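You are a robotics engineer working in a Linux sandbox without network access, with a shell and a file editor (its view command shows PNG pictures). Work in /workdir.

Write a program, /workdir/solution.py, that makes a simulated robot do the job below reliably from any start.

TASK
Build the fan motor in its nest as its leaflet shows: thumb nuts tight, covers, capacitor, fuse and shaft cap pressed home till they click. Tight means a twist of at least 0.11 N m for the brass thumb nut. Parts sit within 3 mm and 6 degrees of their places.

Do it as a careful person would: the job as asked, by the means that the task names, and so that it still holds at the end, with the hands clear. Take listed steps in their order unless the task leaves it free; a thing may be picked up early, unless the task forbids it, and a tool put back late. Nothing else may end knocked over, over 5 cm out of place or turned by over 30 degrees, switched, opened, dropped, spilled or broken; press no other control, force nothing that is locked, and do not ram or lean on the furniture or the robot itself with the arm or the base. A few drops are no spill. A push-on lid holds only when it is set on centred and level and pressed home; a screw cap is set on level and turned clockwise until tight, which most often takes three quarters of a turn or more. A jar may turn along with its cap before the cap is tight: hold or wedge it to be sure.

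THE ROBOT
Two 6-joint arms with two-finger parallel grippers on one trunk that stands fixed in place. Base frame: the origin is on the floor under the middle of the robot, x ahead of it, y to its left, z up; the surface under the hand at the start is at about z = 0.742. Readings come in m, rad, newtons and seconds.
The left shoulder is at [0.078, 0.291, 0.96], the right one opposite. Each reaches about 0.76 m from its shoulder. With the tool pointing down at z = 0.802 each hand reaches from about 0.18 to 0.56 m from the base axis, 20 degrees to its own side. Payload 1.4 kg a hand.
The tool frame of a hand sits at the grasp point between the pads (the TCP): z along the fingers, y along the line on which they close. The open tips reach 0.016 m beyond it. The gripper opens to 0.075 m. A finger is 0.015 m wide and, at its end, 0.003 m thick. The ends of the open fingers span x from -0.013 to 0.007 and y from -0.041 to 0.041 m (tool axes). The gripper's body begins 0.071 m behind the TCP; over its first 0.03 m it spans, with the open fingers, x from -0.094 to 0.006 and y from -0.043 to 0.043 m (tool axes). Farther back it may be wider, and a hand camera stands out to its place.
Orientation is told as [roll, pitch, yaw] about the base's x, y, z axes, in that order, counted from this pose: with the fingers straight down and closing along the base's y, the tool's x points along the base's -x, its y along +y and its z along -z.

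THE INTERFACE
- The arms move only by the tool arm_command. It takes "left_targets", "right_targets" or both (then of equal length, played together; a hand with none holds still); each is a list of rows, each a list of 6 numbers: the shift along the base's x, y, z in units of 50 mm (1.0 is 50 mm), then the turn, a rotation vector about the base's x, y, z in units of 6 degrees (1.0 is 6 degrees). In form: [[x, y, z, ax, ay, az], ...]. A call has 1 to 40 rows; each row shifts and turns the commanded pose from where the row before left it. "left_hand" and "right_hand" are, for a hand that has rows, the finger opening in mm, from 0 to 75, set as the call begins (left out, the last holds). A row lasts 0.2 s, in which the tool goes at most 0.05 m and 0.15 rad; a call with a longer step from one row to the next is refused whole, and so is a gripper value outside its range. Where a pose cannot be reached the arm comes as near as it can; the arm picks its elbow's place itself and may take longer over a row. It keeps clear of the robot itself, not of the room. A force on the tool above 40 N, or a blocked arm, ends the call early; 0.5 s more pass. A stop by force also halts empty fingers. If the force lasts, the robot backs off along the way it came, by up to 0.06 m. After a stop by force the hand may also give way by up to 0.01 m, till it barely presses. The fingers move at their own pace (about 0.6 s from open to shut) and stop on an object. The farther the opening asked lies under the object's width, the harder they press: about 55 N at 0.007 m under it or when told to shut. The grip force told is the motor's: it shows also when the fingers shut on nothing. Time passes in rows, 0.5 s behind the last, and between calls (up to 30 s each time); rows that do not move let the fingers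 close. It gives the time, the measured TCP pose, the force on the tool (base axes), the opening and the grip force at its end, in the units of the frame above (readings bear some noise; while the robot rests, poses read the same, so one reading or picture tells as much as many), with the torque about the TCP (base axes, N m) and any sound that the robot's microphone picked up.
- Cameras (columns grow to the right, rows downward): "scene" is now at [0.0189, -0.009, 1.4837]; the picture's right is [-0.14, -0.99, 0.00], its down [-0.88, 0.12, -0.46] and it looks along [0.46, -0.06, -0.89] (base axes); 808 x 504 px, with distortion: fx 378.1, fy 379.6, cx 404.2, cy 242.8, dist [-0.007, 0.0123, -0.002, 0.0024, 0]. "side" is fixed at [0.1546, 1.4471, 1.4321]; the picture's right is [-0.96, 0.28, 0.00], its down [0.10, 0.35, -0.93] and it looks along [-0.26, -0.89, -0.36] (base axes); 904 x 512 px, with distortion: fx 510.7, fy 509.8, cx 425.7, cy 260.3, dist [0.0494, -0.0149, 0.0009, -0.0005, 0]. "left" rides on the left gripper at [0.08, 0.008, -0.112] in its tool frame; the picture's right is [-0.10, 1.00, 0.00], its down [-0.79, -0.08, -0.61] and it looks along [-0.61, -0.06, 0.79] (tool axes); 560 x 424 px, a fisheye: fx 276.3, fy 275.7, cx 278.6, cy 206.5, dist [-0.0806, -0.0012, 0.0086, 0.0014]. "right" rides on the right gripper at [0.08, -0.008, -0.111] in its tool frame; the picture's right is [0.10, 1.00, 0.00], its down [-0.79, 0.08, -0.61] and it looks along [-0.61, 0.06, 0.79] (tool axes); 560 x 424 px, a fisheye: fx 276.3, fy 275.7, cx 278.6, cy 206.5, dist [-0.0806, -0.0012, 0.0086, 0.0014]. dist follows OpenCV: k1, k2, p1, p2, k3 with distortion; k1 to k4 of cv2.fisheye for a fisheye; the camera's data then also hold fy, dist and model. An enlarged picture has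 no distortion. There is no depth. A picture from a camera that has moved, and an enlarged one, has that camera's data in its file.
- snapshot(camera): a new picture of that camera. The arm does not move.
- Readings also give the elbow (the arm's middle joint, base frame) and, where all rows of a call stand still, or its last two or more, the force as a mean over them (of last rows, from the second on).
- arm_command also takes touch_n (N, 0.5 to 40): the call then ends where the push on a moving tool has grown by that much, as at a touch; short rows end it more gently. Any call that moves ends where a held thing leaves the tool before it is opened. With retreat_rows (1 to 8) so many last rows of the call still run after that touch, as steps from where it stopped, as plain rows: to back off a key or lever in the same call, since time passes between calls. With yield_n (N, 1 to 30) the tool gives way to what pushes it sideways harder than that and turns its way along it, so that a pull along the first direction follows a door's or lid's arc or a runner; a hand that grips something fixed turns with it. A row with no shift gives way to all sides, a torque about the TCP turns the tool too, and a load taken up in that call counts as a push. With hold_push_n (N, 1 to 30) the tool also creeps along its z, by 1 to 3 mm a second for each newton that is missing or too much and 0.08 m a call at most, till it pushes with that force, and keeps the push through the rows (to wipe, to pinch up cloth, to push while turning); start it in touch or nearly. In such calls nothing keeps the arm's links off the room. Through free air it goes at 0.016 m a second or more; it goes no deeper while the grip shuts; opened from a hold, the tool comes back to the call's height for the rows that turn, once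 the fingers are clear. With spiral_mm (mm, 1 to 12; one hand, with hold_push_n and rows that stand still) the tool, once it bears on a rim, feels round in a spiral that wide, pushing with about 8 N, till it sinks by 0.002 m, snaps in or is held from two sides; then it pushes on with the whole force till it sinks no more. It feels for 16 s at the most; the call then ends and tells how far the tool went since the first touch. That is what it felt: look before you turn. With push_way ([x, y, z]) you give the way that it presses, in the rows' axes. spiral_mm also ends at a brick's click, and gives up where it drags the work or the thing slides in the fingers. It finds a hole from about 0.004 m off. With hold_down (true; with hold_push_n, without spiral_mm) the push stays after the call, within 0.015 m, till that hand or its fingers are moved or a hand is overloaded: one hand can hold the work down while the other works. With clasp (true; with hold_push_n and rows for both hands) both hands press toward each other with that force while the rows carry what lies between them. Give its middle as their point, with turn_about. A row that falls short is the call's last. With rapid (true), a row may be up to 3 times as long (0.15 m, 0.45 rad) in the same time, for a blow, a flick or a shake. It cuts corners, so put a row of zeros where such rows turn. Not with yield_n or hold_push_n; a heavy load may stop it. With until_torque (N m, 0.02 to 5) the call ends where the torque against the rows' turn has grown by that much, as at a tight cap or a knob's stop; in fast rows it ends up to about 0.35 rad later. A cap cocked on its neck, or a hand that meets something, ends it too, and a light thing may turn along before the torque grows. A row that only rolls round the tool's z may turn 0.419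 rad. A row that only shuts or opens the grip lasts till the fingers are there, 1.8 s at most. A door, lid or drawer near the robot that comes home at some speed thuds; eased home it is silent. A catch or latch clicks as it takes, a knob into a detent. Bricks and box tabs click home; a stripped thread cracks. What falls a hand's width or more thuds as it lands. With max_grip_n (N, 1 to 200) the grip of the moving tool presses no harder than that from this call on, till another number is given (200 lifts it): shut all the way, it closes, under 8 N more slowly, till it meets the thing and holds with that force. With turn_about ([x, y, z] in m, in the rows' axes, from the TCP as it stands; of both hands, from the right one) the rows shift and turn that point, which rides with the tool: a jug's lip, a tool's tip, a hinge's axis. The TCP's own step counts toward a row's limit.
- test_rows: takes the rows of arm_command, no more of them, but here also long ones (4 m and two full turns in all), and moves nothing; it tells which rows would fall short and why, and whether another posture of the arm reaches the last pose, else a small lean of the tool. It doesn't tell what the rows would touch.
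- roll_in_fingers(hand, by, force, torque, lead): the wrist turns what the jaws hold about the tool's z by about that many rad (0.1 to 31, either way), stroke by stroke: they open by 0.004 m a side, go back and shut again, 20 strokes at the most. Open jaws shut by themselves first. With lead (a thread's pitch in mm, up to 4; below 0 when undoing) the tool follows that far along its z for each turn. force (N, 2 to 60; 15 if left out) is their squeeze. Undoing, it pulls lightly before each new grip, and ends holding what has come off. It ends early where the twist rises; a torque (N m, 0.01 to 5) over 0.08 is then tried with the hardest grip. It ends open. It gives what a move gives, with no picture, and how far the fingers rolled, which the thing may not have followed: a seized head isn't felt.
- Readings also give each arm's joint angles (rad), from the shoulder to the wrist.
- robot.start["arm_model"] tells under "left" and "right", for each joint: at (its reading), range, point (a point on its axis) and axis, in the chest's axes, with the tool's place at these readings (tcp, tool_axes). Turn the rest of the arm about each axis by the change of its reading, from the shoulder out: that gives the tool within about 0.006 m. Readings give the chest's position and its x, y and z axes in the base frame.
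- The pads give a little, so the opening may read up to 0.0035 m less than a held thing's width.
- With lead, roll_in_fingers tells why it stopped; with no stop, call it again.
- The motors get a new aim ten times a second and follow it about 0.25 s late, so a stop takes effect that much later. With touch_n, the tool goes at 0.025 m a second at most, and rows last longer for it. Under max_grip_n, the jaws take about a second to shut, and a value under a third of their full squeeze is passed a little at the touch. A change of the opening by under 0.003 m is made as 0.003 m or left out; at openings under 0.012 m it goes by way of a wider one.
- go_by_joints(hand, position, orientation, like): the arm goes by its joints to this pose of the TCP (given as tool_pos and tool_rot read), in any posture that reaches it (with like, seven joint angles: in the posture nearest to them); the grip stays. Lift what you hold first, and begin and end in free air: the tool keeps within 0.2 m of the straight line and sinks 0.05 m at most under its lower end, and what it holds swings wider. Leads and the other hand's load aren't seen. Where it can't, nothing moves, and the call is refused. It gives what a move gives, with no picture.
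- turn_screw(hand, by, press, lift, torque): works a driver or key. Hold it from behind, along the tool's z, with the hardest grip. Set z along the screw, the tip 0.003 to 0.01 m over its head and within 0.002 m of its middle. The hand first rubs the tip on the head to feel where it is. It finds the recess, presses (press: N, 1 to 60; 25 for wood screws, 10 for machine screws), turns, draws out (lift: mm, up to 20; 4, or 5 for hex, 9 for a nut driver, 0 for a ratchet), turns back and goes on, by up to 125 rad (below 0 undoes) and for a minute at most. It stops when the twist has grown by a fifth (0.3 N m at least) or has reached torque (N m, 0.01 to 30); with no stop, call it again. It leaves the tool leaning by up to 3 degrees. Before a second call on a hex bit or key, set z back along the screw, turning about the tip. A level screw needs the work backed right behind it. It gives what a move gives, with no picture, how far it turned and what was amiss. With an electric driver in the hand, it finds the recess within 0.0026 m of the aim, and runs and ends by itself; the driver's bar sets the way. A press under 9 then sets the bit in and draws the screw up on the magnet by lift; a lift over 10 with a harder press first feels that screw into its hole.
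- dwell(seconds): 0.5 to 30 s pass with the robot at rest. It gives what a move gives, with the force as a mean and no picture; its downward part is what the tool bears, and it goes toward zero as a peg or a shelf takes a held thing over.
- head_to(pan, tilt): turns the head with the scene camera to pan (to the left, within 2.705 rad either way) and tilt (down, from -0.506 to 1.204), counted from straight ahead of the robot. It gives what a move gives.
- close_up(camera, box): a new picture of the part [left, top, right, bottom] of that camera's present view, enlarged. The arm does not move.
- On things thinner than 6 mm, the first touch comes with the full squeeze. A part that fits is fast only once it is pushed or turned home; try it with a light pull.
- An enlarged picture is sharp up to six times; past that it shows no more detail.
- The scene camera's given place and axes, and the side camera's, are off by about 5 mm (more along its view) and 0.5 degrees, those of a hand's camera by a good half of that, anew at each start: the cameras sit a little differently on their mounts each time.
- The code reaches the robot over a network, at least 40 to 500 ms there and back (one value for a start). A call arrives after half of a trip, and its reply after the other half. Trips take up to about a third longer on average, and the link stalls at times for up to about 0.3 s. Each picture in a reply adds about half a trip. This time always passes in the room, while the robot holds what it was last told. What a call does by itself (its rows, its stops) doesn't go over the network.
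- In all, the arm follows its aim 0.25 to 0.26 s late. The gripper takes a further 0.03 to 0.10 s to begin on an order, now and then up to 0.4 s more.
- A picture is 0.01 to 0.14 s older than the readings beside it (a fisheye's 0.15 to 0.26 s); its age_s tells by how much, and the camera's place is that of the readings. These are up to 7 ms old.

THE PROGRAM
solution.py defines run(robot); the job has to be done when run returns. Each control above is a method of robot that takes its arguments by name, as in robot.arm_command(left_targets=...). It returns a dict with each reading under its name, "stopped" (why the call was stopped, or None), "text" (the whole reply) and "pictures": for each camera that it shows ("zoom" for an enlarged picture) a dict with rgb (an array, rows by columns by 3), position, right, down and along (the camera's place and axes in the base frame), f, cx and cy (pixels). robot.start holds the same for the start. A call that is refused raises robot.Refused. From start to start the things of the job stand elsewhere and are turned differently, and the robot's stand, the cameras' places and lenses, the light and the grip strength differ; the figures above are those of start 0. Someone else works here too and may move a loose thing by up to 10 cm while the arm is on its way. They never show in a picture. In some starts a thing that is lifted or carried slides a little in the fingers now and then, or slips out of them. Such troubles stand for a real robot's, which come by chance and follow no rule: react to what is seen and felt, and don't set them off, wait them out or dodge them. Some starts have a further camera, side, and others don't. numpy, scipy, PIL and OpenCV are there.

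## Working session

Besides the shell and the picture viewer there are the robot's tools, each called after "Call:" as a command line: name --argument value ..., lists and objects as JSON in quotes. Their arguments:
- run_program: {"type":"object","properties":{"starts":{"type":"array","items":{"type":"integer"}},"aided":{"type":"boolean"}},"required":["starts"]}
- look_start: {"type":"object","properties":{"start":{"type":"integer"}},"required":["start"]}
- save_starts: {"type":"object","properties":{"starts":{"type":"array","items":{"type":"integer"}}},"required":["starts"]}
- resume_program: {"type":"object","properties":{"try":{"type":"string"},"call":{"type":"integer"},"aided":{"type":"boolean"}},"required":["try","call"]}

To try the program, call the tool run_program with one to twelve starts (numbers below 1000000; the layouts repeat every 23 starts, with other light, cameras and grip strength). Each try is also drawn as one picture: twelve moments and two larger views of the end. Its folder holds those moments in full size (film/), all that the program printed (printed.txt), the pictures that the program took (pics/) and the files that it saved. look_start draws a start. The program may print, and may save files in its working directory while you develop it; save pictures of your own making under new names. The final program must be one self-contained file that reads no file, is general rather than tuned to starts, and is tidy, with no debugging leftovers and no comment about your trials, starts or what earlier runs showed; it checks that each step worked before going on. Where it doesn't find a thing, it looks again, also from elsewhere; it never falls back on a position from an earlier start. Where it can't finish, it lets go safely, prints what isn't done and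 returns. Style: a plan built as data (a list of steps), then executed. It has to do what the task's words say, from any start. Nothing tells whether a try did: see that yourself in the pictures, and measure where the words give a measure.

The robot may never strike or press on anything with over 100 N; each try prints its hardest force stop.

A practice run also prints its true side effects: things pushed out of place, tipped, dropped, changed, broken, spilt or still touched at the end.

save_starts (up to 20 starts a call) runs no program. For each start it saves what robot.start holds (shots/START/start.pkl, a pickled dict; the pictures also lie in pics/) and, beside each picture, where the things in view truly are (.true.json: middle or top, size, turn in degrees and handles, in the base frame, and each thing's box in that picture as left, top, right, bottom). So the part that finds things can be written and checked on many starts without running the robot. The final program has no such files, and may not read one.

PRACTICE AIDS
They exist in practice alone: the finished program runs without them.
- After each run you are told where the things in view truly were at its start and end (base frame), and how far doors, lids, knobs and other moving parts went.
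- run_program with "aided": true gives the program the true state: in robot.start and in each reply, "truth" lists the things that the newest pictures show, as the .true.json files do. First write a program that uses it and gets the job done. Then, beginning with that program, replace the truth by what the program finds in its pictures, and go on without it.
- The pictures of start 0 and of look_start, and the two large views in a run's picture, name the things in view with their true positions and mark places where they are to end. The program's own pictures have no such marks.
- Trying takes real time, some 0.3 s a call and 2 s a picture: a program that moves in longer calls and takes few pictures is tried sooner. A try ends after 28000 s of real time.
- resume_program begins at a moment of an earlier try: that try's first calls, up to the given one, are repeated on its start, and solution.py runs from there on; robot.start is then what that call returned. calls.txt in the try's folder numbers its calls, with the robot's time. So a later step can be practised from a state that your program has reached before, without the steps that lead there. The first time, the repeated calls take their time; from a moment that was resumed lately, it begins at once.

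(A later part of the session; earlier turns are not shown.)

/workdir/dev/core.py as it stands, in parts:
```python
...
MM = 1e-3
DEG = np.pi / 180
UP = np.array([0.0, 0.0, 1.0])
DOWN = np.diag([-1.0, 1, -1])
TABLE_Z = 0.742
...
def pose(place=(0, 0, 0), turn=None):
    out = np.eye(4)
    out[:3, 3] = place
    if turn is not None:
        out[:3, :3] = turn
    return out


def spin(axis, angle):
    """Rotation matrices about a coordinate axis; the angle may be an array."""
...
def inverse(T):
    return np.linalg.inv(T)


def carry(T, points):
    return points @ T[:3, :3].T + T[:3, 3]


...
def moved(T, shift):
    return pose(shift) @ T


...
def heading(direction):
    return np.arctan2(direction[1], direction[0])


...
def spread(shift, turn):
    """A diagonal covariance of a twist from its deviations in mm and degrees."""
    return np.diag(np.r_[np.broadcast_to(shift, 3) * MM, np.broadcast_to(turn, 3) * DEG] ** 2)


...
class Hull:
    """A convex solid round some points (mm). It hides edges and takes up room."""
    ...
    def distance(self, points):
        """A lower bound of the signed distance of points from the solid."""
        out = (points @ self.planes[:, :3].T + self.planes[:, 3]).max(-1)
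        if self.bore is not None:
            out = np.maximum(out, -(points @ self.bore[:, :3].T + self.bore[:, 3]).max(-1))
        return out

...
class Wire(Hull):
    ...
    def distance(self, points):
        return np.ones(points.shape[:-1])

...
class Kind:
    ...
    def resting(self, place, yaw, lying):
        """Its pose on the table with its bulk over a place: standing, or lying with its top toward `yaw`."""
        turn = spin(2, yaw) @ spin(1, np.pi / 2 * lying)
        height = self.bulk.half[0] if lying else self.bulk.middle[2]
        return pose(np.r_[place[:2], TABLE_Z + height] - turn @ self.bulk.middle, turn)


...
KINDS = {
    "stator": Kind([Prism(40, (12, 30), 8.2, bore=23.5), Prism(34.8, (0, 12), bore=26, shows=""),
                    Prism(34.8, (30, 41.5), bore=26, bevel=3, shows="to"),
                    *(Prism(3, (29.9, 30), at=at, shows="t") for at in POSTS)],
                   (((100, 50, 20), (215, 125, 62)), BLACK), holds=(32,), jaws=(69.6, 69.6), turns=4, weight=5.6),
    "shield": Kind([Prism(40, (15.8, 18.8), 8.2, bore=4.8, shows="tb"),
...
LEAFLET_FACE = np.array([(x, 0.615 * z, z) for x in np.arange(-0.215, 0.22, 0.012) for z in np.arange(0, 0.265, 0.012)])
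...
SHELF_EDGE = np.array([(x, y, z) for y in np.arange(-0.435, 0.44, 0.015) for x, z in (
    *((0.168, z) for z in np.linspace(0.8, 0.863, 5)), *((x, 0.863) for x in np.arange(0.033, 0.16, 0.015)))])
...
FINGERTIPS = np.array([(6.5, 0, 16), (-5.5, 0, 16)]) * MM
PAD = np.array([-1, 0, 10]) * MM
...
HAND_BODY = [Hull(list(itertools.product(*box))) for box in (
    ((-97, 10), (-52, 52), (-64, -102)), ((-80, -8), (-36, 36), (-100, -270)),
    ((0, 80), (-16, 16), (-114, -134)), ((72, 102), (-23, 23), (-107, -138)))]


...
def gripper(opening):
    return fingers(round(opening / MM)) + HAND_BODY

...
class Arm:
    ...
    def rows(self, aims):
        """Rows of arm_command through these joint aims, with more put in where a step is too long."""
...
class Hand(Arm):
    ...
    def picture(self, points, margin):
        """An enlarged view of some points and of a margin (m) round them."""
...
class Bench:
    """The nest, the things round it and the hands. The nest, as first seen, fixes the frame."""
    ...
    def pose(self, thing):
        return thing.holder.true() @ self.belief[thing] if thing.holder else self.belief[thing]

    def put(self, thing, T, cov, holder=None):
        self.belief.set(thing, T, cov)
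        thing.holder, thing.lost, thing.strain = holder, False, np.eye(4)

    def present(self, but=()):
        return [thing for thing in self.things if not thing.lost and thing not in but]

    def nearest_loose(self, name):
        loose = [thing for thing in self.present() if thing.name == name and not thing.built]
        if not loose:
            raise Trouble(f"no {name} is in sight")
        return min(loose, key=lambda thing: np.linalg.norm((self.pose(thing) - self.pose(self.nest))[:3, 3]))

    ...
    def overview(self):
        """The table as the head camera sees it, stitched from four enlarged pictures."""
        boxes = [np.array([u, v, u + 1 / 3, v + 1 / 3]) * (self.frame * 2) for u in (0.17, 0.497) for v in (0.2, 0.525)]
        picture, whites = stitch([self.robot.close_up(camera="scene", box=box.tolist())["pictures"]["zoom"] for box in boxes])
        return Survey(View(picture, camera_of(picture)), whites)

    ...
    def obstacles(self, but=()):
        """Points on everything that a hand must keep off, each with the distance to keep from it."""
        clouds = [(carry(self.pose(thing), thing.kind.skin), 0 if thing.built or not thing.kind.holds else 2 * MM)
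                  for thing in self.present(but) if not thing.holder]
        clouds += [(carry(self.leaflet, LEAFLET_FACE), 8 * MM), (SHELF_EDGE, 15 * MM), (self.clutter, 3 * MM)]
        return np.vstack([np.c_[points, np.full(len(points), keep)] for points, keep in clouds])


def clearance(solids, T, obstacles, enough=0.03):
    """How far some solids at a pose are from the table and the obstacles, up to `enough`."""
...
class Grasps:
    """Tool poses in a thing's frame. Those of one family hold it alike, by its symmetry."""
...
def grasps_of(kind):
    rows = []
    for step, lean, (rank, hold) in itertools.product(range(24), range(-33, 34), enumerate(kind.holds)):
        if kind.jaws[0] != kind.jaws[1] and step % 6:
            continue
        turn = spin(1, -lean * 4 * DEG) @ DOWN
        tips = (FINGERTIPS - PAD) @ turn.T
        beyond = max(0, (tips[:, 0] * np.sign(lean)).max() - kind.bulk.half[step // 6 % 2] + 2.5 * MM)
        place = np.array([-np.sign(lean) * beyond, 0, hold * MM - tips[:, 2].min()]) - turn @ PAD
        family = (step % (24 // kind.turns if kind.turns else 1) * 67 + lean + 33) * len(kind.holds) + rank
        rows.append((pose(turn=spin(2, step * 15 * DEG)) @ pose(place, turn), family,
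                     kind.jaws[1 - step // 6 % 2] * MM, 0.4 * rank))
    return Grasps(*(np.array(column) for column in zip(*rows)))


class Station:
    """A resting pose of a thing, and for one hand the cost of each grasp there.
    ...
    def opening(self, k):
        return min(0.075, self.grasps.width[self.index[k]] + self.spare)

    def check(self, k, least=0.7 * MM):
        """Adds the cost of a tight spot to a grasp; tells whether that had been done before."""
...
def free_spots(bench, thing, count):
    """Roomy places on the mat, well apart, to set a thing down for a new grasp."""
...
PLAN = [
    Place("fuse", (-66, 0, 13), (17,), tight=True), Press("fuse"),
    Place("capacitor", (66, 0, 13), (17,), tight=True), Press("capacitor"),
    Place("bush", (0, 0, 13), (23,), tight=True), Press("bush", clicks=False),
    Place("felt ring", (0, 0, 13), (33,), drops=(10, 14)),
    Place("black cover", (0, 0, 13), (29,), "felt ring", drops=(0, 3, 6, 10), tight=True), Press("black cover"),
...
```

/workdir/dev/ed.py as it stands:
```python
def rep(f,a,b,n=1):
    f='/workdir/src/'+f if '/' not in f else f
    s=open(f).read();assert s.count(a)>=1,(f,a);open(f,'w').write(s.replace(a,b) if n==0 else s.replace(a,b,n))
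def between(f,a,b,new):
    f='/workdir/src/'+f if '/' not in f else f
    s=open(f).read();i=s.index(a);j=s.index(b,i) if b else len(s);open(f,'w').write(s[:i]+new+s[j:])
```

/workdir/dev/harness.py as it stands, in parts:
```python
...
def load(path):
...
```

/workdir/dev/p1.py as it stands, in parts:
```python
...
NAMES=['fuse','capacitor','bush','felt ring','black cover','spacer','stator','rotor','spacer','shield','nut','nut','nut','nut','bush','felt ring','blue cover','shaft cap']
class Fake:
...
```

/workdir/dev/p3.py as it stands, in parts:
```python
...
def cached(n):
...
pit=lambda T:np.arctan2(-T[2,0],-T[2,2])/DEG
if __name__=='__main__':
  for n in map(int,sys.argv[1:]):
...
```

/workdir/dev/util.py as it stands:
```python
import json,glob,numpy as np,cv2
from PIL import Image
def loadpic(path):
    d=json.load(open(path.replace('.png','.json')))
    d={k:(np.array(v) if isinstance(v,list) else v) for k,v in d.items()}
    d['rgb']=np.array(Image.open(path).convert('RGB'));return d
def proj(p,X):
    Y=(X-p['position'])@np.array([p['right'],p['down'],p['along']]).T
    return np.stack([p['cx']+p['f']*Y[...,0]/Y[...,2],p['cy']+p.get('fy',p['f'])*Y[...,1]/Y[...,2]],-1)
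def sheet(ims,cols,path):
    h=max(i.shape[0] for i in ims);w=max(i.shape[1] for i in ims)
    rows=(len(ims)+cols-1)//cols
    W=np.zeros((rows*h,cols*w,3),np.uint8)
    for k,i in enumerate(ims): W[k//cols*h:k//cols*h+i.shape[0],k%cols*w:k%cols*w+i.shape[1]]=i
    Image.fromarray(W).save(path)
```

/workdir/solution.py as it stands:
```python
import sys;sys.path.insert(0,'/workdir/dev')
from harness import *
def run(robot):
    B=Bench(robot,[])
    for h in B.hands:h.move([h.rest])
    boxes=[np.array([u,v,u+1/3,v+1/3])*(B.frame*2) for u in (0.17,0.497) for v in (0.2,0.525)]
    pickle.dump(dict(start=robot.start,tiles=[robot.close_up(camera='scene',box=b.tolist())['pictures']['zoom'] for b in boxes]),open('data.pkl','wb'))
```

View /workdir/start0/pics/000_side.png

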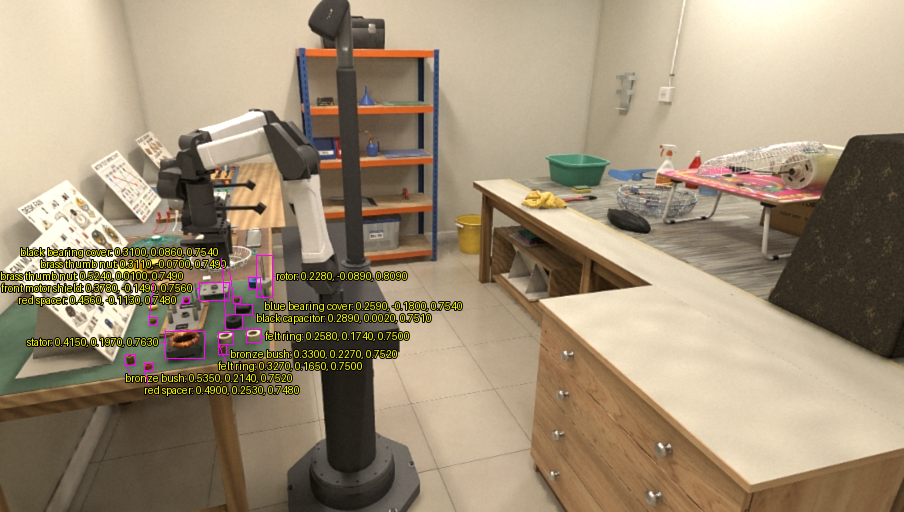

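```bash
cd /workdir; for r in 005_start0 006_start0 006_start7 007_start7 008_start0; do echo == $r; ls runs/$r | tr '\n' ' '; python - <<E
import pickle,os
f='runs/$r/data.pkl'
if os.path.exists(f):
    L=pickle.load(open(f,'rb'))
    try: print([ (x[0] if isinstance(x,(tuple,list)) else x.get('tag')) for x in L][:70])
    except Exception as e: print(type(L),e)
E
done
```

```text
== 005_start0
calls.txt data.pkl film film.png pics printed.txt solution.py <class 'dict'> 'str' object has no attribute 'get'
== 006_start0
calls.txt film film.png pics printed.txt solution.py == 006_start7
calls.txt film film.png pics printed.txt solution.py == 007_start7
calls.txt data.pkl film film.png pics printed.txt solution.py <class 'dict'> 'str' object has no attribute 'get'
== 008_start0
calls.txt data.pkl film film.png pics printed.txt solution.py <class 'dict'> 'str' object has no attribute 'get'
```

```bash
cd /workdir; python - <<E
import pickle
for r in '005_start0 007_start7 007_start0 008_start0'.split():
    L=pickle.load(open(f'runs/{r}/data.pkl','rb'))
    print(r,list(L.keys())[:6],len(L))
    for k in list(L.keys())[:3]:
        v=L[k]
        if isinstance(v,list):
            print(' ',k,len(v),[ (x.get('tag') if isinstance(x,dict) else x[0] if isinstance(x,tuple) and isinstance(x[0],str) else type(x).__name__) for x in v][:45])
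E
cat runs/008_start0/solution.py | head -40
```

```text
005_start0 ['log', 'pics'] 2
  log 98 [None, None, None, None, None, 'f0', ('f', 0, 0.01), ('f', 0, 0.02), ('f', 0, 0.03), ('f', 0, 0.04), ('f', 0, 0.03), ('f', 0, 0.02), ('f', 0, 0.01), ('f', 0, 0), ('f', 0, -0.01), ('f', 0, -0.02), ('f', 0, 0), ('f', 1, 0.01), ('f', 1, 0.02), ('f', 1, 0.03), ('f', 1, 0.04), ('f', 1, 0.03), ('f', 1, 0.02), ('f', 1, 0.01), ('f', 1, 0), ('f', 1, -0.01), ('f', 1, -0.02), ('f', 1, 0), ('f', 2, 0.01), ('f', 2, 0.02), ('f', 2, 0.03), ('f', 2, 0.04), ('f', 2, 0.03), ('f', 2, 0.02), ('f', 2, 0.01), ('f', 2, 0), ('f', 2, -0.01), ('f', 2, -0.02), ('f', 2, 0), ('f', 3, 0.01), ('f', 3, 0.02), ('f', 3, 0.03), ('f', 3, 0.04), ('f', 3, 0.03), ('f', 3, 0.02)]
  pics 18 ['nest', 'nest', 'nest', 'nest', 'nest', 'nest', 'capacitor', 'capacitor', 'capacitor', 'capacitor', 'capacitor', 'capacitor', 'fuse', 'fuse', 'fuse', 'fuse', 'cap', 'cap']
007_start7 ['log', 'pics'] 2
  log 94 [None, None, ('d', 'none'), ('d', 'a2'), ('d', 'a3'), ('d', 'b'), ('d', 'c'), ('d', 'd'), ('d', 'e'), ('d', 'none'), ('d', 'a2'), ('d', 'a3'), ('d', 'b'), ('d', 'c'), ('d', 'd'), ('d', 'e'), ('d', 'none'), ('d', 'a2'), ('d', 'a3'), ('d', 'b'), ('d', 'c'), ('d', 'd'), ('d', 'e'), ('d', 'none'), ('d', 'a2'), ('d', 'a3'), ('d', 'b'), ('d', 'c'), ('d', 'd'), ('d', 'e'), ('d', 'none'), ('d', 'a2'), ('d', 'a3'), ('d', 'b'), ('d', 'c'), ('d', 'd'), ('d', 'e'), ('d', 'none'), ('d', 'a2'), ('d', 'a3'), ('d', 'b'), ('d', 'c'), ('d', 'd'), ('d', 'e'), ('d', 'none')]
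  pics 0 []
007_start0 ['log', 'pics'] 2
  log 59 [None, None, None, None, None, None, None, None, None, None, None, None, None, None, None, None, None, None, None, None, None, None, None, None, None, None, None, None, None, None, None, None, None, None, None, None, None, None, None, None, None, None, None, None, None]
  pics 40 ['nest', 'nestw', 'nest', 'nestw', 'nest', 'nestw', 'nest', 'nestw', 'shield', 'shieldw', 'shield', 'shieldw', 'spacer', 'spacerw', 'nut', 'nutw', 'black', 'blackw', 'blue', 'bluew', 'cap', 'capw', 'rotor', 'rotorw', 'stand', 'standw', 'stator', 'statorw', 'stator', 'statorw', 'bush', 'bushw', 'felt', 'feltw', 'grip', 'gripw', 'grip', 'gripw', 'grip', 'gripw']
008_start0 ['log', 'pics'] 2
  log 58 [None, None, None, 'settle', None, 'settle', None, 'settle', None, 'settle', None, 'above', ('p', 0.05, 0.765), 'settle', ('p', 0.05, 0.765), ('p', 0.05, 0.755), 'settle', ('p', 0.05, 0.755), ('p', 0.05, 0.745), 'settle', ('p', 0.05, 0.745), ('p', 0.05, 0.735), 'settle', ('p', 0.05, 0.735), ('p', 0.05, 0.725), 'settle', ('p', 0.05, 0.725), ('p', 0.05, 0.715), 'settle', ('p', 0.05, 0.715), None, None, 'above', ('p', 0.72, 0.765), 'settle', ('p', 0.72, 0.765), ('p', 0.72, 0.755), 'settle', ('p', 0.72, 0.755), ('p', 0.72, 0.745), 'settle', ('p', 0.72, 0.745), ('p', 0.72, 0.735), 'settle', ('p', 0.72, 0.735)]
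  pics 8 [('x+', 75, 4), ('x+', 75, 2), ('x+', 0, 4), ('x+', 0, 2), ('xy', 30, 4), ('xy', 30, 2), ('y', 0, 4), ('y', 0, 2)]
import sys;sys.path.insert(0,'/workdir/dev')
from x0 import *
def run(robot):
    g=Rig(robot);g.park('left')
    h='right'
    d=np.array([6,14,-10,10,10,10])*1e-3
    def settle(): 
        q=ik(h,*g.cmd[h]);g.send(h,[fk(h,q+d*a) for a in [1.5,1.5,-1.3,-1.3,1.1,1.1,-.9,-.9,.7,.7,-.5,-.5,0]],tag='settle')
    cam=robot.start['pictures']['scene']
    g.line(h,[.32,-.1,1.0])
    P=np.array([.36,0.0,1.02]);v=P-cam['position'];v[1]=0;v/=np.linalg.norm(v)
    z=np.array([0,1.,0])
    for name,x,grs in (('x+',v,(75,0)),('xy',None,(30,)),('y',np.cross(z,v),(0,))):
        if x is None:x=(v+np.cross(z,v))/2**.5
        R=np.array([x,np.cross(z,x),z]).T;p=P+[0,.07,0]
        q=ik(h,p,R)
        for gr in grs:
            g.joint(h,q,grip=gr,hold=3);settle()
            for off,zz in ((-.045,4),(-.12,2)):
                c=(p+off*z-cam['position']);u=cam['cx']+cam['f']*(c@cam['right'])/(c@cam['along']);w=cam['cy']+cam['f']*(c@cam['down'])/(c@cam['along'])
                g.zoom('scene',u,w,zz,(name,gr,zz))
    for (x,y),yaw,pitch in (((.36,-.03),.7,0.05),((.52,.10),.7,.72)):
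        R=ori(yaw,pitch)
        g.joint(h,ik(h,np.array([x,y,.88]),R),grip=0)
        g.line(h,[x,y,.775],R,tag='above')
        for z in (.765,.755,.745,.735,.725,.715,.705,.695,.685):
            g.line(h,[x,y,z],R,step=.005,hold=3,tag=('p',pitch,z))
            if g.r['stopped']:break
            settle();g.send(h,[g.cmd[h]]*4,tag=('p',pitch,z))
            if g.r['stopped'] or g.r['right_ft_force'][2]>25:break
        g.line(h,[x,y,.88],R)
    g.save()
```

```bash
cd /workdir; python - <<E
import pickle,sys
sys.path.insert(0,'dev')
from util import *
L=pickle.load(open('runs/008_start0/data.pkl','rb'))['pics']
ims=[p['rgb'] for p in L if p['tag'][2]==4]
print([i.shape for i in ims])
sheet(ims,2,'pics/a.png')
L=pickle.load(open('runs/007_start0/data.pkl','rb'))['pics']
sheet([p['rgb'] for p in L if p['tag']=='gripw'],3,'pics/b.png')
E
```

```text
[(507, 808, 3), (507, 808, 3), (507, 808, 3), (507, 808, 3)]
```

View /workdir/pics/a.png

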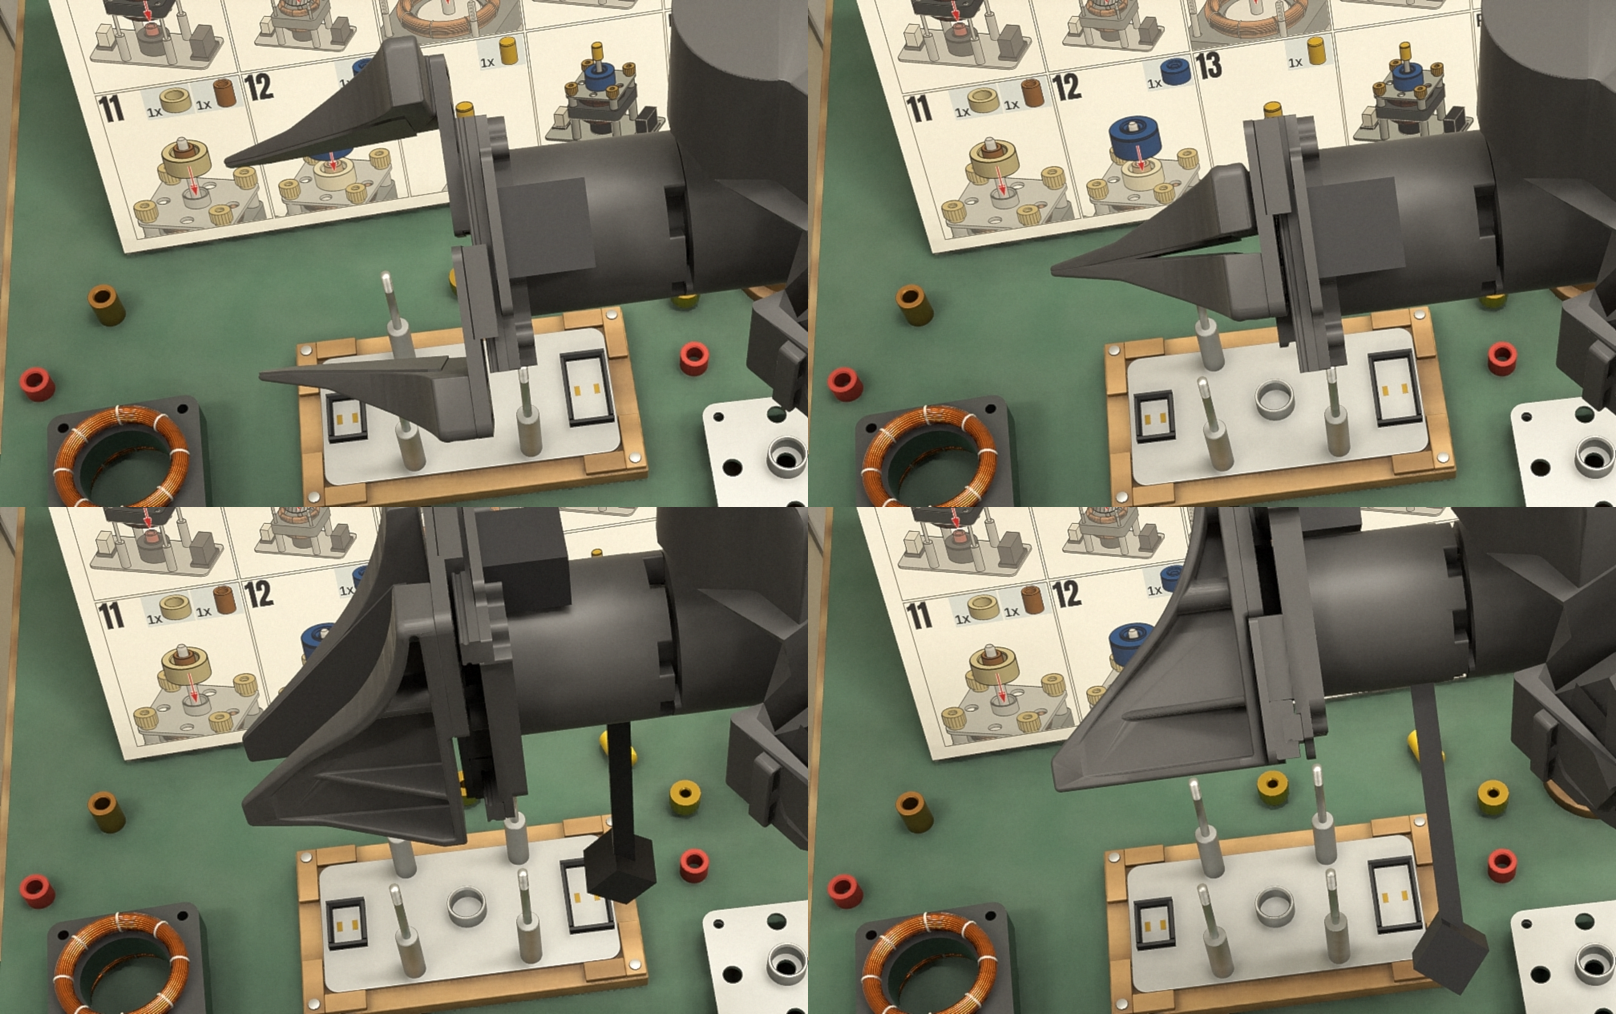

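```bash
cd /workdir; tail -32 runs/014_start3/log.txt | cut -c1-200; grep -n -i "snap" runs/013_start3/log.txt runs/014_start3/log.txt | head
```

```text
142 360s   r exp.settle 16 at [72.8 -1.  17. ] tilt [-2.   0.5] yaw -180.0 F [-1.6  0.9  3.2] w37.1 g57
143 360s    see nest ok sup 0.76 n352 d [ 0.6 -0.5 -0. ] [ 0.1 -0.  -0.2] 
144 360s    see capacitor ok sup 0.73 n204 d [-0.   0.1  0. ] [ 0. -0.  0.] at [72.3 -1.4 17. ] tilt [-2.1  0.5] yaw -179.8
144 360s    see nest ok sup 0.61 n407 d [ 0.  -0.2 -0.1] [ 0.1  0.2 -0.1] 
145 363s   r exp.glide 3 at [71.4 -1.3 17.7] tilt [-1.5  0.7] yaw -180.0 F [-0.7 -1.1  4.1] w37.1 g57
146 379s TEXT the right tool went since the first touch: [-0.0003, 0.0008, -0.0004]
146 379s RESULT spiral at [67.8 -2.3 17.4] tilt [-0.  -0.8] yaw -179.7 [-2.1 -0.5  4.3] ['time_s: 379.4', 'the right tool went since the first touch: [-0.0003, 0.0008, -0.0004]']
147 379s    see nest ok sup 0.77 n343 d [-1.9  2.4  0.2] [0.1 0.1 0.3] 
148 379s    see capacitor ok sup 0.72 n197 d [-0.  -0.   0.1] [-0.  -0.   0.1] at [70.3 -0.7 17.4] tilt [-0.2 -0.9] yaw 180.0
148 379s    see nest ok sup 0.64 n430 d [-0.   0.   0.1] [0.2 0.1 0.1] 
149 384s   r exp.settle 16 at [64.5 -9.  17.9] tilt [-0.3  1.8] yaw 179.4 F [-0.8 -0.3  0.8] w37.1 g57
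150 384s    see nest ok sup 0.78 n396 d [0.8 0.2 1. ] [ 0.  -0.3 -0.1] 
151 384s    see capacitor ok sup 0.74 n192 d [-0.  -0.1  0.1] [0.1 0.  0.2] at [ 64.7 -10.   16.9] tilt [-0.3  2. ] yaw 179.6
151 384s    see nest ok sup 0.60 n530 d [-0.  -0.2  0.1] [-0.   0.  -0.1] 
152 387s   r rub.glide 4 at [64.2 -2.9 17. ] tilt [-0.4  0.4] yaw -179.9 F [-2.1  0.   1.3] w37.1 g57
153 390s   r exp.rub 13 at [64.2  0.4 13.9] tilt [-0.2  0.2] yaw 179.8 F [-0.1  1.8  2. ] w37.1 g57
154 391s   r run.glide 3 at [64.   0.7 13.8] tilt [-0.1  0.2] yaw 179.8 F [-2.1  0.7  0.8] w37.1 g57
155 392s   r press.push 3 at [64.7  0.5 12.8] tilt [-0.4  0.2] yaw 179.8 F [-0.3  0.3  5.6] w37.1 g57
156 394s   r press.push 3 at [65.4  0.4 11.6] tilt [-0.7  0.4] yaw 179.8 F [-0.6  0.5  9.6] w37.1 g57
157 395s   r press.push 3 at [65.4 -0.  10.7] tilt [-0.8  0.7] yaw 179.7 F [-2.6  0.4 13.3] w37.1 g57
158 396s TEXT heard: snap
158 396s   r press.push 3 at [65.3 -0.5  9.5] tilt [-1.1  0.9] yaw 179.8 F [-4.5  0.2 19.4] w37.1 g57
159 397s   r press.push 3 at [65.4 -1.   9. ] tilt [-1.3  1. ] yaw 179.8 F [-3.3 -0.2 23.2] w37.1 g57
160 399s   r press.push 3 at [64.9 -1.9  7.8] tilt [-1.4  1.4] yaw 180.0 F [-6.2 -1.6 28.2] w37.1 g57
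161 400s   r press.push 3 at [66.9 -6.   2.1] tilt [-1.7  2.3] yaw 180.0 F [-7.  -0.4 31.8] w37.1 g58
162 402s   r press.push 5 at [61.8  0.1 12.3] tilt [0.4 0.8] yaw 180.0 F [-0.2  1.   3.1] w37.1 g57
163 402s   r fit_part.let_go 2 tcp [ 493.9 -125.   784.8] F [-2.5 -0.4  1.1] w37.1 g57
164 404s   r let_go.grip 2 tcp [ 493.9 -124.8  784.9] F [-1.4 -0.3  0.5] w45.2 g0
165 406s   r let_go.glide 9 tcp [ 489.5 -127.4  803.7] F [-0.7 -0.3  0.4] w45.2 g0
166 410s   r fit_part.settle 14 tcp [ 488.4 -128.8  797.1] F [ 0.1 -1.  -0.9] w45.2 g0
167 410s    see nest ok sup 0.80 n403 d [0.4 0.4 1.1] [ 0.  -0.3 -0. ] 
168 410s    see capacitor ok sup 0.92 n142 d [-0.2  0.1 -0. ] [ 0.4 -0.2  0.5] at [65.8 -0.1 13. ] tilt [ 0.4 -0.2] yaw -179.5
runs/014_start3/log.txt:140:158 396s TEXT heard: snap
```

```bash
cd /workdir
python - <<'E'
import sys;sys.path.insert(0,'dev')
from ed import *
rep('20_models.py','''    ((0, 80), (-16, 16), (-114, -134)), ((72, 102), (-23, 23), (-107, -138)))]
''','''    ((0, 80), (-14, 14), (-117, -131)))]
HAND_BODY.append(Hull(np.array(list(itertools.product((-12, 12), (-20, 20), (-12, 12)))) @ spin(1, 38 * DEG) + (87, 0, -121.5)))
''')
rep('60_planner.py','''    return Grasps(*(np.array(column) for column in zip(*rows)))
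''','''    if kind.lies:
        lying, width = kind.resting(np.zeros(3), 0, True), np.ptp(kind.bulk.z)
        height = 2.5 * MM if width == kind.height else kind.bulk.half[0] + 7 * MM
        for k, (yaw, lean) in enumerate(itertools.product((90, -90), range(-10, 15))):
            turn = spin(2, yaw * DEG) @ spin(1, -lean * 4 * DEG) @ DOWN
            place = UP * (TABLE_Z + height - ((FINGERTIPS - PAD) @ turn[2]).min()) - turn @ PAD
            rows.append((inverse(lying) @ pose(place, turn), family + 1 + k, width, 0.5))
    return Grasps(*(np.array(column) for column in zip(*rows)))
''')
E
python dev/build.py; cd dev; python - <<'E'
from core import *
print((HAND_BODY[-1].corners/MM).round(1))
g=grasps_of(KINDS['fuse']);print(len(g.family),g.family.max(),g.family[-52:-48])
g=grasps_of(KINDS['rotor']);print(len(g.family),g.family.max(),g.family[-52:-48],g.tools[-10].round(3))
E
rm -f /tmp/sv*.pkl; (python p3.py 0 1 2 3 4 5 6 7 8 9 > /tmp/o1 2>&1 & python p3.py 10 11 12 13 14 15 16 17 18 19 > /tmp/o2 2>&1; wait); cat /tmp/o1 /tmp/o2
```

```text
[[  84.9  -20.  -138.3]
 [  70.2  -20.  -119.4]
 [  84.9   20.  -138.3]
 [  70.2   20.  -119.4]
 [ 103.8  -20.  -123.6]
 [  89.1  -20.  -104.7]
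 [ 103.8   20.  -123.6]
 [  89.1   20.  -104.7]]
318 518 [467 468 469 470]
4874 250 [199 200 201 202] [[ 0.342  0.     0.94  -0.024]
 [ 0.94   0.    -0.342  0.004]
 [-0.     1.    -0.     0.044]
 [ 0.     0.     0.     1.   ]]
0 [0.45 0.02] fuse:r10>10,l54>-36,l28>28 capac:r18>18,r-30>60 black:l-20>-20 d3 l82 l90 l180 r180 shaft:r18>18,l-30>60 17s
1 [ 0.49 -0.29] fuse:r10>10,r-34>56,r12>12 black:r60>60 r120 r120 r142 r150 shaft:NONE@[ 0.62 -0.59] 8s
2 [ 0.52 -0.04] capac:NONE@[ 0.49 -0.26] felt :l56>56 d10 black:l60>60 r22 l112 r150 r112 shaft:NONE@[ 0.91 -0.23] 7s
3 [ 0.49 -0.04] fuse:l2>2,l-38>52 capac:r2>2,r-34>56 felt :l56>56 d10 black:r-20>-20 d3 r68 r52 l150 r172 shaft:r-10>80 9s
4 [ 0.49 -0.28] fuse:NONE@[ 0.62 -0.57] black:r56>56 rotor:r-21>68 r120 r120 r142 r150 shaft:NONE@[ 0.63 -0.38] 7s
5 [ 0.39 -0.29] fuse:r18>18,r-34>56,r12>12 black:r-20>-20 d3 r127 r135 r142 r142 bush:NONE@[ 0.18 -0.38] shaft:r-14>76 11s
6 [0.45 0.12] fuse:l42>42,l-34>56,l28>28 black:l-20>-20 d3 l120 l120 l165 r120 shaft:l30>30,r-30>60 10s
7 [0.55 0.08] fuse:r10>10,l-34>56 capac:NONE@[ 0.63 -0.15] black:l-20>-20 d3 rotor:NONE@[0.71 0.08] nut:NONE@[0.64 0.12] NOSTROKE l105 l158 r97 shaft:NONE@[0.64 0.14] 5s
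8 [ 0.55 -0.08] fuse:l10>10,l-34>56,l36>36 capac:NONE@[ 0.64 -0.18] black:r-20>-20 d3 r52 l37 r105 r158 shaft:NONE@[ 0.63 -0.09] 6s
9 [0.47 0.07] fuse:r14>14,l-34>56,l28>28 capac:l2>2,l-34>56,l16>16 felt :l56>56 d10 black:l60>60 rotor:r56>56 l82 l127 r127 r120 shaft:l38>38,r-30>60 13s
10 [ 0.51 -0.03] fuse:r30>30,l-30>60 capac:NONE@[ 0.35 -0.12] black:l56>56 NOSTROKE l120 r150 r120 shaft:r10>10,l-34>56 9s
11 [0.49 0.07] capac:r10>10,r-38>52 bush:l24>24,l16>16 black:l-20>-20 d3 rotor:r22>26,l-34>56 l75 l75 l172 r150 shaft:r-14>76 9s
12 [ 0.55 -0.06] capac:NONE@[ 0.4  -0.11] bush:l28>28,r20>20 black:r60>60 rotor:r60>60 nut:l52>52 NOSTROKE l97 l120 r105 shaft:r-18>72 6s
13 [0.51 0.11] fuse:l10>10,l-34>56,l28>28 capac:r10>10,l54>-36,l16>16 black:l60>60 l68 l112 nut:r52>52 l165 r105 shaft:r14>14,l-34>56 10s
14 [0.58 0.07] fuse:NONE@[ 0.75 -0.03] bush:NONE@[0.49 0.08] felt :r56>56 d10 black:r60>60 rotor:NONE@[ 0.74 -0.07] NOSTROKE l37 l150 r90 shaft:NONE@[0.69 0.02] 4s
15 [ 0.5  -0.04] fuse:r10>10,l54>-36,l28>28 capac:r20>20,r-30>60 bush:l28>28,r16>16 felt :r28>28,r-16>-16 d10 black:r-20>-20 d3 r68 l60 l150 r172 shaft:l-22>68 12s
16 [ 0.51 -0.03] fuse:r24>24,r-38>52 capac:NONE@[ 0.4  -0.14] felt :l56>56 d10 black:l60>60 NOSTROKE l120 r150 r120 shaft:NONE@[ 0.76 -0.16] 6s
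17 [ 0.52 -0.03] fuse:r22>22,r54>-36,l28>28 capac:NONE@[ 0.4  -0.09] felt :l56>56 d10 black:r60>60 NOSTROKE l112 nut:NONE@[ 0.77 -0.15] l135 r112 shaft:NONE@[ 0.65 -0.05] 8s
18 [0.49 0.07] fuse:r24>24,l-30>60 capac:l2>2,r-30>60 black:l-20>-20 d3 l68 l68 l172 r150 shaft:NONE@[ 0.71 -0.32] 9s
19 [0.54 0.13] capac:NONE@[ 0.53 -0.01] black:l-20>-20 d3 rotor:l84>84 l45 l105 l165 r75 shaft:l14>14,l-30>60 6s
```

```bash
cd /workdir; cat > dev/p4.py <<'E'
# why is a start infeasible: p4.py layout:step ...
from p3 import *
from collections import Counter
def upto(n,k):
    B=cached(n)
    for s in PLAN[:k]:
        if isinstance(s,Place):
            t=B.nearest_loose(s.part);z=np.array(s.seat,float)
            if s.part=='nut':z[2]=86.8
            B.put(t,B.pose(B.nest)@pose(z*MM),spread(1,1));t.built=True
    return B
def blockers(B,t,tool,op):
    out=[]
    cl=[(o.name+('*' if o.built else ''),carry(B.pose(o),o.kind.skin),0 if o.built or not o.kind.holds else 2*MM) for o in B.present([t])]+[('leaf',carry(B.leaflet,LEAFLET_FACE),8*MM),('shelf',SHELF_EDGE,.015),('clut',B.clutter,.003)]
    if clearance(gripper(op),tool,np.array([[9,9,9,0.]]))<.0007:out.append('table')
    for nm,P,k in cl:
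        if len(P) and clearance(gripper(op),moved(tool,UP),np.c_[P+UP,np.full(len(P),k)],.004)<.0007:out.append(nm)
    return out
if __name__=='__main__':
  for a in sys.argv[1:]:
    n,k=map(int,a.split(':'));B=upto(n,k);st=PLAN[k];t=B.nearest_loose(st.part);g=grasps_of(t.kind);ob=B.obstacles([t]);T=B.pose(t)
    if abs(T[2,2])<.7 and not t.kind.turns:T=T@pose(turn=spin(2,np.arctan2(-T[2,1],-T[2,0])))
    print(a,st.part,np.round(T[:2,3],2),'yaw %.0f'%np.degrees(heading(T[:3,2])),'spots',len(free_spots(B,t,8)))
    for h in B.hands:
        S=Station(h,t.kind,T,g,.035,.008,ob);J=np.nonzero(np.isfinite(S.cost))[0];c=Counter()
        for j in J:
            S.check(j)
            c['+'.join(blockers(B,t,S.tools[j],S.opening(j))) or ('ok' if np.isfinite(S.cost[j]) else 'self')]+=1
        print('  ',h.side[0],'R %.3f'%np.linalg.norm((T[:3,3]-h.base)[:2]),'rad %.0f'%np.degrees(heading(T[:3,3]-h.base)),len(J),c.most_common(4))
E
cd dev; python p4.py 1:27 4:0 4:27 7:27 7:11 7:14 8:27 14:4 14:27 16:27 17:27 17:18 18:27 5:22
```

```text
1:27 shaft cap [ 0.62 -0.59] yaw 8 spots 8
   l R 1.052 rad -58 0 []
   r R 0.633 rad -27 1 [('self', 1)]
4:0 fuse [ 0.62 -0.57] yaw 97 spots 8
   l R 1.030 rad -57 0 []
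   r R 0.619 rad -25 8 [('self', 6), ('stand', 2)]
4:27 shaft cap [ 0.63 -0.38] yaw 70 spots 8
   l R 0.884 rad -50 0 []
   r R 0.572 rad -8 8 [('self', 8)]
7:27 shaft cap [0.64 0.14] yaw -22 spots 8
   l R 0.602 rad -16 4 [('shield*', 2), ('self', 1), ('stator*+shield*', 1)]
   r R 0.724 rad 37 0 []
7:11 rotor [0.71 0.08] yaw 119 spots 5
   l R 0.687 rad -18 14 [('self', 8), ('leaf', 6)]
   r R 0.756 rad 30 0 []
7:14 nut [0.64 0.12] yaw 32 spots 8
   l R 0.611 rad -18 46 [('shaft cap', 14), ('nest*+stator*+rotor*+shield*', 13), ('nest*+stator*+shield*', 11), ('stator*+shield*', 4)]
   r R 0.716 rad 35 1 [('nest*+stator*+rotor*+shield*', 1)]
8:27 shaft cap [ 0.63 -0.09] yaw 26 spots 8
   l R 0.691 rad -34 0 []
   r R 0.612 rad 21 3 [('stator*+shield*+nut*+nut*', 1), ('nest*+stator*+shield*+nut*+nut*+felt ring*+blue cover*', 1), ('nest*+stator*+rotor*+shield*+nut*+nut*+felt ring*+blue cover*', 1)]
14:4 bush [0.49 0.08] yaw 167 spots 8
   l R 0.485 rad -27 280 [('ok', 178), ('nest*', 65), ('self', 15), ('black cover+stator', 6)]
   r R 0.577 rad 41 79 [('ok', 66), ('nest*', 8), ('self', 2), ('nest*+capacitor*', 2)]
14:27 shaft cap [0.69 0.02] yaw 19 spots 8
   l R 0.689 rad -24 0 []
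   r R 0.704 rad 27 0 []
16:27 shaft cap [ 0.76 -0.16] yaw 84 spots 8
   l R 0.835 rad -33 0 []
   r R 0.713 rad 12 0 []
17:27 shaft cap [ 0.65 -0.05] yaw 20 spots 8
   l R 0.681 rad -31 0 []
   r R 0.638 rad 23 2 [('self', 1), ('shield*', 1)]
17:18 nut [ 0.77 -0.15] yaw 36 spots 8
   l R 0.839 rad -33 0 []
   r R 0.722 rad 12 0 []
18:27 shaft cap [ 0.71 -0.32] yaw 69 spots 8
   l R 0.898 rad -44 0 []
   r R 0.651 rad -2 3 [('clut', 3)]
5:22 bush [ 0.18 -0.38] yaw 0 spots 8
   l R 0.689 rad -80 8 [('shelf', 8)]
   r R 0.147 rad -32 316 [('shelf', 272), ('self', 30), ('blue cover+shelf', 10), ('blue cover', 4)]
```

```bash
cd /workdir/dev; cat p1.py | head -50; cat > /tmp/top.py <<'E'
import sys;sys.path.insert(0,'/workdir/dev')
from p3 import *
from util import sheet
ims=[]
for n in map(int,sys.argv[1:]):
    B=cached(n);B2=Bench(Fake(n),NAMES);S=B2.overview();v=S.view;im=np.ascontiguousarray(np.clip(v.rgb if hasattr(v,'rgb') else v.picture['rgb'],0,255).astype(np.uint8))
    ims.append(im)
print(im.shape,[k for k in vars(v)],[k for k in vars(S)])
E
python /tmp/top.py 1
```

```text
from c2 import *
import time,os
NAMES=['fuse','capacitor','bush','felt ring','black cover','spacer','stator','rotor','spacer','shield','nut','nut','nut','nut','bush','felt ring','blue cover','shaft cap']
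class Fake:
    def __init__(s,n):
        s.start=pickle.load(open(f'/workdir/shots/{n}/start.pkl','rb'));s.k=-1
        d=glob.glob(f'/workdir/runs/009_start{n}/data.pkl')+glob.glob(f'/workdir/runs/031_start{n+23}/data.pkl')
        s.tiles=pickle.load(open(d[0],'rb'))['tiles'] if d else [loadpic(f) for f in sorted(glob.glob(f'/workdir/runs/004_start{n}/pics/*zoom.png'))]
    def close_up(s,camera,box): s.k+=1;return {'pictures':{'zoom':s.tiles[s.k%4]}}
def bench(n):
    B=Bench(Fake(n),NAMES);B.survey();return B
if __name__=='__main__':
  ims=[]
  for n in map(int,sys.argv[1:]):
    t0=time.time();B=bench(n);TR=truth(n);out=[];V=B.overview().view
    for t in B.things[1:]:
        if t.lost:out.append(t.name+' LOST');continue
        c=carry(B.pose(t),t.kind.middle);d=[np.linalg.norm(c-x['centre']) for x in TR if NM.get(x['name'],x['name'])==t.name]
        if d and min(d)>.02:out.append(t.name+' off %.0f'%(min(d)*1e3))
        if (B.pose(t)[2,2]<.5) and not t.kind.lies:out.append(t.name+' lying')
    print(n,out,len(B.clutter),'%.1fs'%(time.time()-t0))
    bs=B.bodies(B.present());im=draw(V,bs,(),1,gap=4)
    for P,c in((carry(B.leaflet,LEAFLET_FACE[::7]),(0,0,255)),(B.clutter[:len(B.clutter)//2]*[1,1,0]+[0,0,.742],(255,0,0))):
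        for u in V.project(P):cv2.circle(im,tuple(u.astype(int)),1,c,-1)
    for t in B.present():
        if t.kind.marks:cv2.circle(im,tuple(V.project(carry(B.pose(t),UP*t.kind.height*1.2)).astype(int)),4,(0,255,255),-1)
    for p in free_spots(B,B.things[1],8):cv2.circle(im,tuple(V.project(p).astype(int)),8,(255,255,0),2)
    ims.append(crop(V,im,bs,1,pad=70,size=640))
  sheet(ims[:4],2,'/workdir/pics/a.png')
(992, 1593, 3) ['rgb', 'f', 'centre', 'size', 'camera', 'tones', 'responses'] ['view', 'whites', 'shade', 'cells', 'pixels', 'seen', 'flat', 'mat']
```

```bash
cd /workdir/dev; python - <<'E'
from p4 import *
B=upto(4,0);t=B.nearest_loose('fuse');g=grasps_of(t.kind);ob=B.obstacles([t]);T=B.pose(t);h=B.hands[1]
print(T.round(3))
S=Station(h,t.kind,T,g,.035,.008,ob)
for j in np.nonzero(np.isfinite(S.cost))[0]:
    own=carry(T,t.kind.skin);own=np.c_[own,np.zeros(len(own))]
    print(round(pit(S.tools[j])),S.opening(j),clearance(gripper(S.opening(j)),S.tools[j],own),clearance(gripper(S.opening(j)),S.tools[j],ob),clearance(gripper(S.opening(j)),moved(S.tools[j],UP*.035),ob))
E
```

```text
[[ 0.    -0.993 -0.12   0.619]
 [ 0.001 -0.12   0.993 -0.566]
 [-1.    -0.     0.001  0.749]
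 [ 0.     0.     0.     1.   ]]
-42 0.03 -0.002956428571428628 -0.012679655553594738 -0.004867344787417693
-38 0.03 -0.002956428571428593 -0.01284288262493874 -0.0004199706664696004
54 0.03 -0.0029564285714285994 0.00248061562093972 0.028140366161680974
36 0.032 -0.0020073021576701242 0.0036467187330644357 0.02545928378641777
40 0.032 -0.002286322228074 0.0037568545600227266 0.023660123253809114
44 0.032 -0.0023995489837722386 0.003860727599002245 0.02261652826519072
48 0.032 -0.00245930275785812 0.003957831790998401 0.021854458520756168
52 0.032 -0.002522548965945258 0.0035270137480934464 0.02113385371011501
```

```bash
cd /workdir/dev; python - <<'E'
from p4 import *
B=upto(4,0);t=B.nearest_loose('fuse');g=grasps_of(t.kind);ob=B.obstacles([t]);T=B.pose(t);h=B.hands[1]
S=Station(h,t.kind,T,g,.035,.008,ob)
j=np.nonzero(np.isfinite(S.cost))[0][4]
G=inverse(T)@S.tools[j];print(G.round(4));P=carry(inverse(G),t.kind.skin);print(P.min(0),P.max(0))
print([s.distance(P).min() for s in gripper(.032)]);print(T[:3,:3]@T[:3,:3].T, np.linalg.det(T[:3,:3]))
print(S.tools[j].round(4),T)
E
```

```text
[[ 0.6428  0.      0.766  -0.0119]
 [ 0.766   0.     -0.6428  0.0072]
 [-0.      1.     -0.      0.012 ]
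 [ 0.      0.      0.      1.    ]]
[-0.0105 -0.012   0.0016] [0.0148 0.012  0.026 ]
[np.float64(-0.0022863222280739897), np.float64(-0.0022863222280739893), np.float64(0.06558138121720455)]
[[ 1. -0.  0.]
 [-0.  1. -0.]
 [ 0. -0.  1.]] 1.0
[[-0.7604 -0.1204  0.6382  0.6101]
 [-0.0916  0.9927  0.0781 -0.5548]
 [-0.643   0.001  -0.7659  0.7609]
 [ 0.      0.      0.      1.    ]] [[ 0.0001 -0.9927 -0.1204  0.6187]
 [ 0.001  -0.1204  0.9927 -0.5658]
 [-1.     -0.0002  0.001   0.749 ]
 [ 0.      0.      0.      1.    ]]
```

```bash
cd /workdir/dev; grep -n "def gripper\|^from\|^import" c2.py c1.py 2>/dev/null; grep -n "HAND_BODY" core.py; sed -n '/^HAND_BODY = /,/^def gripper/p' core.py;python - <<'E'
from p4 import *
import core
print(gripper is core.gripper, len(core.gripper(.03)), len(HAND_BODY))
print([ (s.corners.min(0),s.corners.max(0)) for s in core.gripper(.032)])
E
```

```text
c2.py:1:from c1 import *
c1.py:1:from calib import *
388:HAND_BODY = [Hull(list(itertools.product(*box))) for box in (
391:HAND_BODY.append(Hull(np.array(list(itertools.product((-12, 12), (-20, 20), (-12, 12)))) @ spin(1, 38 * DEG) + (87, 0, -121.5)))
400:    return fingers(round(opening / MM)) + HAND_BODY
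HAND_BODY = [Hull(list(itertools.product(*box))) for box in (
    ((-97, 10), (-52, 52), (-64, -102)), ((-80, -8), (-36, 36), (-100, -270)),
    ((0, 80), (-14, 14), (-117, -131)))]
HAND_BODY.append(Hull(np.array(list(itertools.product((-12, 12), (-20, 20), (-12, 12)))) @ spin(1, 38 * DEG) + (87, 0, -121.5)))


@functools.lru_cache(None)
def fingers(opening_mm):
    return [Hull([(x, side * (y + opening_mm / 2), z) for x, y, z in FINGER]) for side in (1, -1)]


def gripper(opening):
False 6 4
[(array([-0.09 ,  0.016, -0.065]), array([0.007, 0.045, 0.016])), (array([-0.09 , -0.045, -0.065]), array([ 0.007, -0.016,  0.016])), (array([-0.097, -0.052, -0.102]), array([ 0.01 ,  0.052, -0.064])), (array([-0.08 , -0.036, -0.27 ]), array([-0.008,  0.036, -0.1  ])), (array([ 0.   , -0.014, -0.131]), array([ 0.08 ,  0.014, -0.117])), (array([ 0.0702, -0.02  , -0.1383]), array([ 0.1038,  0.02  , -0.1047]))]
```

```bash
cd /workdir/dev; sed -i 's/^import core$/import core\nfrom core import */' p3.py; python p4.py 1:27 4:0 4:27 7:27 7:11 7:14 8:27 14:4 14:27 16:27 17:27 17:18 18:27 5:22
```

```text
1:27 shaft cap [ 0.62 -0.59] yaw 8 spots 8
   l R 1.052 rad -58 0 []
   r R 0.633 rad -27 1 [('clut', 1)]
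4:0 fuse [ 0.62 -0.57] yaw 97 spots 8
   l R 1.030 rad -57 0 []
   r R 0.619 rad -25 8 [('clut', 5), ('stand', 3)]
4:27 shaft cap [ 0.63 -0.38] yaw 70 spots 8
   l R 0.884 rad -50 0 []
   r R 0.572 rad -8 8 [('nest*+shield*+nut*', 1), ('nest*+stator*+shield*+nut*+blue cover*', 1), ('felt ring*+stator*+rotor*+shield*+nut*+blue cover*', 1), ('stator*+rotor*+shield*+nut*', 1)]
7:27 shaft cap [0.64 0.14] yaw -22 spots 8
   l R 0.602 rad -16 4 [('shield*', 1), ('stator*+shield*', 1), ('stator*+shield*+nut*', 1), ('nest*+stator*+shield*+nut*', 1)]
   r R 0.724 rad 37 0 []
7:11 rotor [0.71 0.08] yaw 119 spots 5
   l R 0.687 rad -18 14 [('leaf', 13), ('nest*+felt ring*+black cover*+spacer*+stator*+bush*', 1)]
   r R 0.756 rad 30 0 []
7:14 nut [0.64 0.12] yaw 32 spots 8
   l R 0.611 rad -18 46 [('nest*+stator*+rotor*+shield*+shaft cap', 12), ('nest*+stator*+shield*+shaft cap', 8), ('stator*+shield*+shaft cap', 7), ('nest*+stator*+rotor*+spacer*+shield*+shaft cap', 6)]
   r R 0.716 rad 35 1 [('nest*+stator*+rotor*+spacer*+shield*+shaft cap', 1)]
8:27 shaft cap [ 0.63 -0.09] yaw 26 spots 8
   l R 0.691 rad -34 0 []
   r R 0.612 rad 21 3 [('nest*+stator*+shield*+nut*+nut*+felt ring*+blue cover*', 1), ('nest*+stator*+shield*+nut*+nut*+bush*+felt ring*+blue cover*', 1), ('nest*+spacer*+stator*+rotor*+shield*+nut*+nut*+bush*+felt ring*+blue cover*', 1)]
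14:4 bush [0.49 0.08] yaw 167 spots 8
   l R 0.485 rad -27 280 [('ok', 180), ('nest*', 60), ('stator', 8), ('nest*+black cover', 6)]
   r R 0.577 rad 41 79 [('ok', 66), ('nest*', 6), ('shield', 2), ('nest*+shield', 2)]
14:27 shaft cap [0.69 0.02] yaw 19 spots 8
   l R 0.689 rad -24 0 []
   r R 0.704 rad 27 0 []
16:27 shaft cap [ 0.76 -0.16] yaw 84 spots 8
   l R 0.835 rad -33 0 []
   r R 0.713 rad 12 0 []
17:27 shaft cap [ 0.65 -0.05] yaw 20 spots 8
   l R 0.681 rad -31 0 []
   r R 0.638 rad 23 2 [('nest*+stator*+shield*+nut*+nut*', 1), ('nest*+stator*+shield*+nut*', 1)]
17:18 nut [ 0.77 -0.15] yaw 36 spots 8
   l R 0.839 rad -33 0 []
   r R 0.722 rad 12 0 []
18:27 shaft cap [ 0.71 -0.32] yaw 69 spots 8
   l R 0.898 rad -44 0 []
   r R 0.651 rad -2 3 [('clut', 3)]
5:22 bush [ 0.18 -0.38] yaw 0 spots 8
   l R 0.689 rad -80 8 [('shelf', 8)]
   r R 0.147 rad -32 316 [('shelf', 274), ('self', 23), ('blue cover+shelf', 12), ('blue cover', 4)]
```

```bash
cd /workdir/dev; python p1.py 1 4 7 8; cp ../pics/a.png ../pics/b.png; python p1.py 14 17 18 2
```

```text
1 [] 1370 12.2s
4 [] 2458 12.7s
7 [] 1382 13.6s
8 [] 2216 13.1s
14 [] 2574 18.4s
17 [] 1436 12.5s
18 [] 2052 12.3s
2 [] 1518 11.8s
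```

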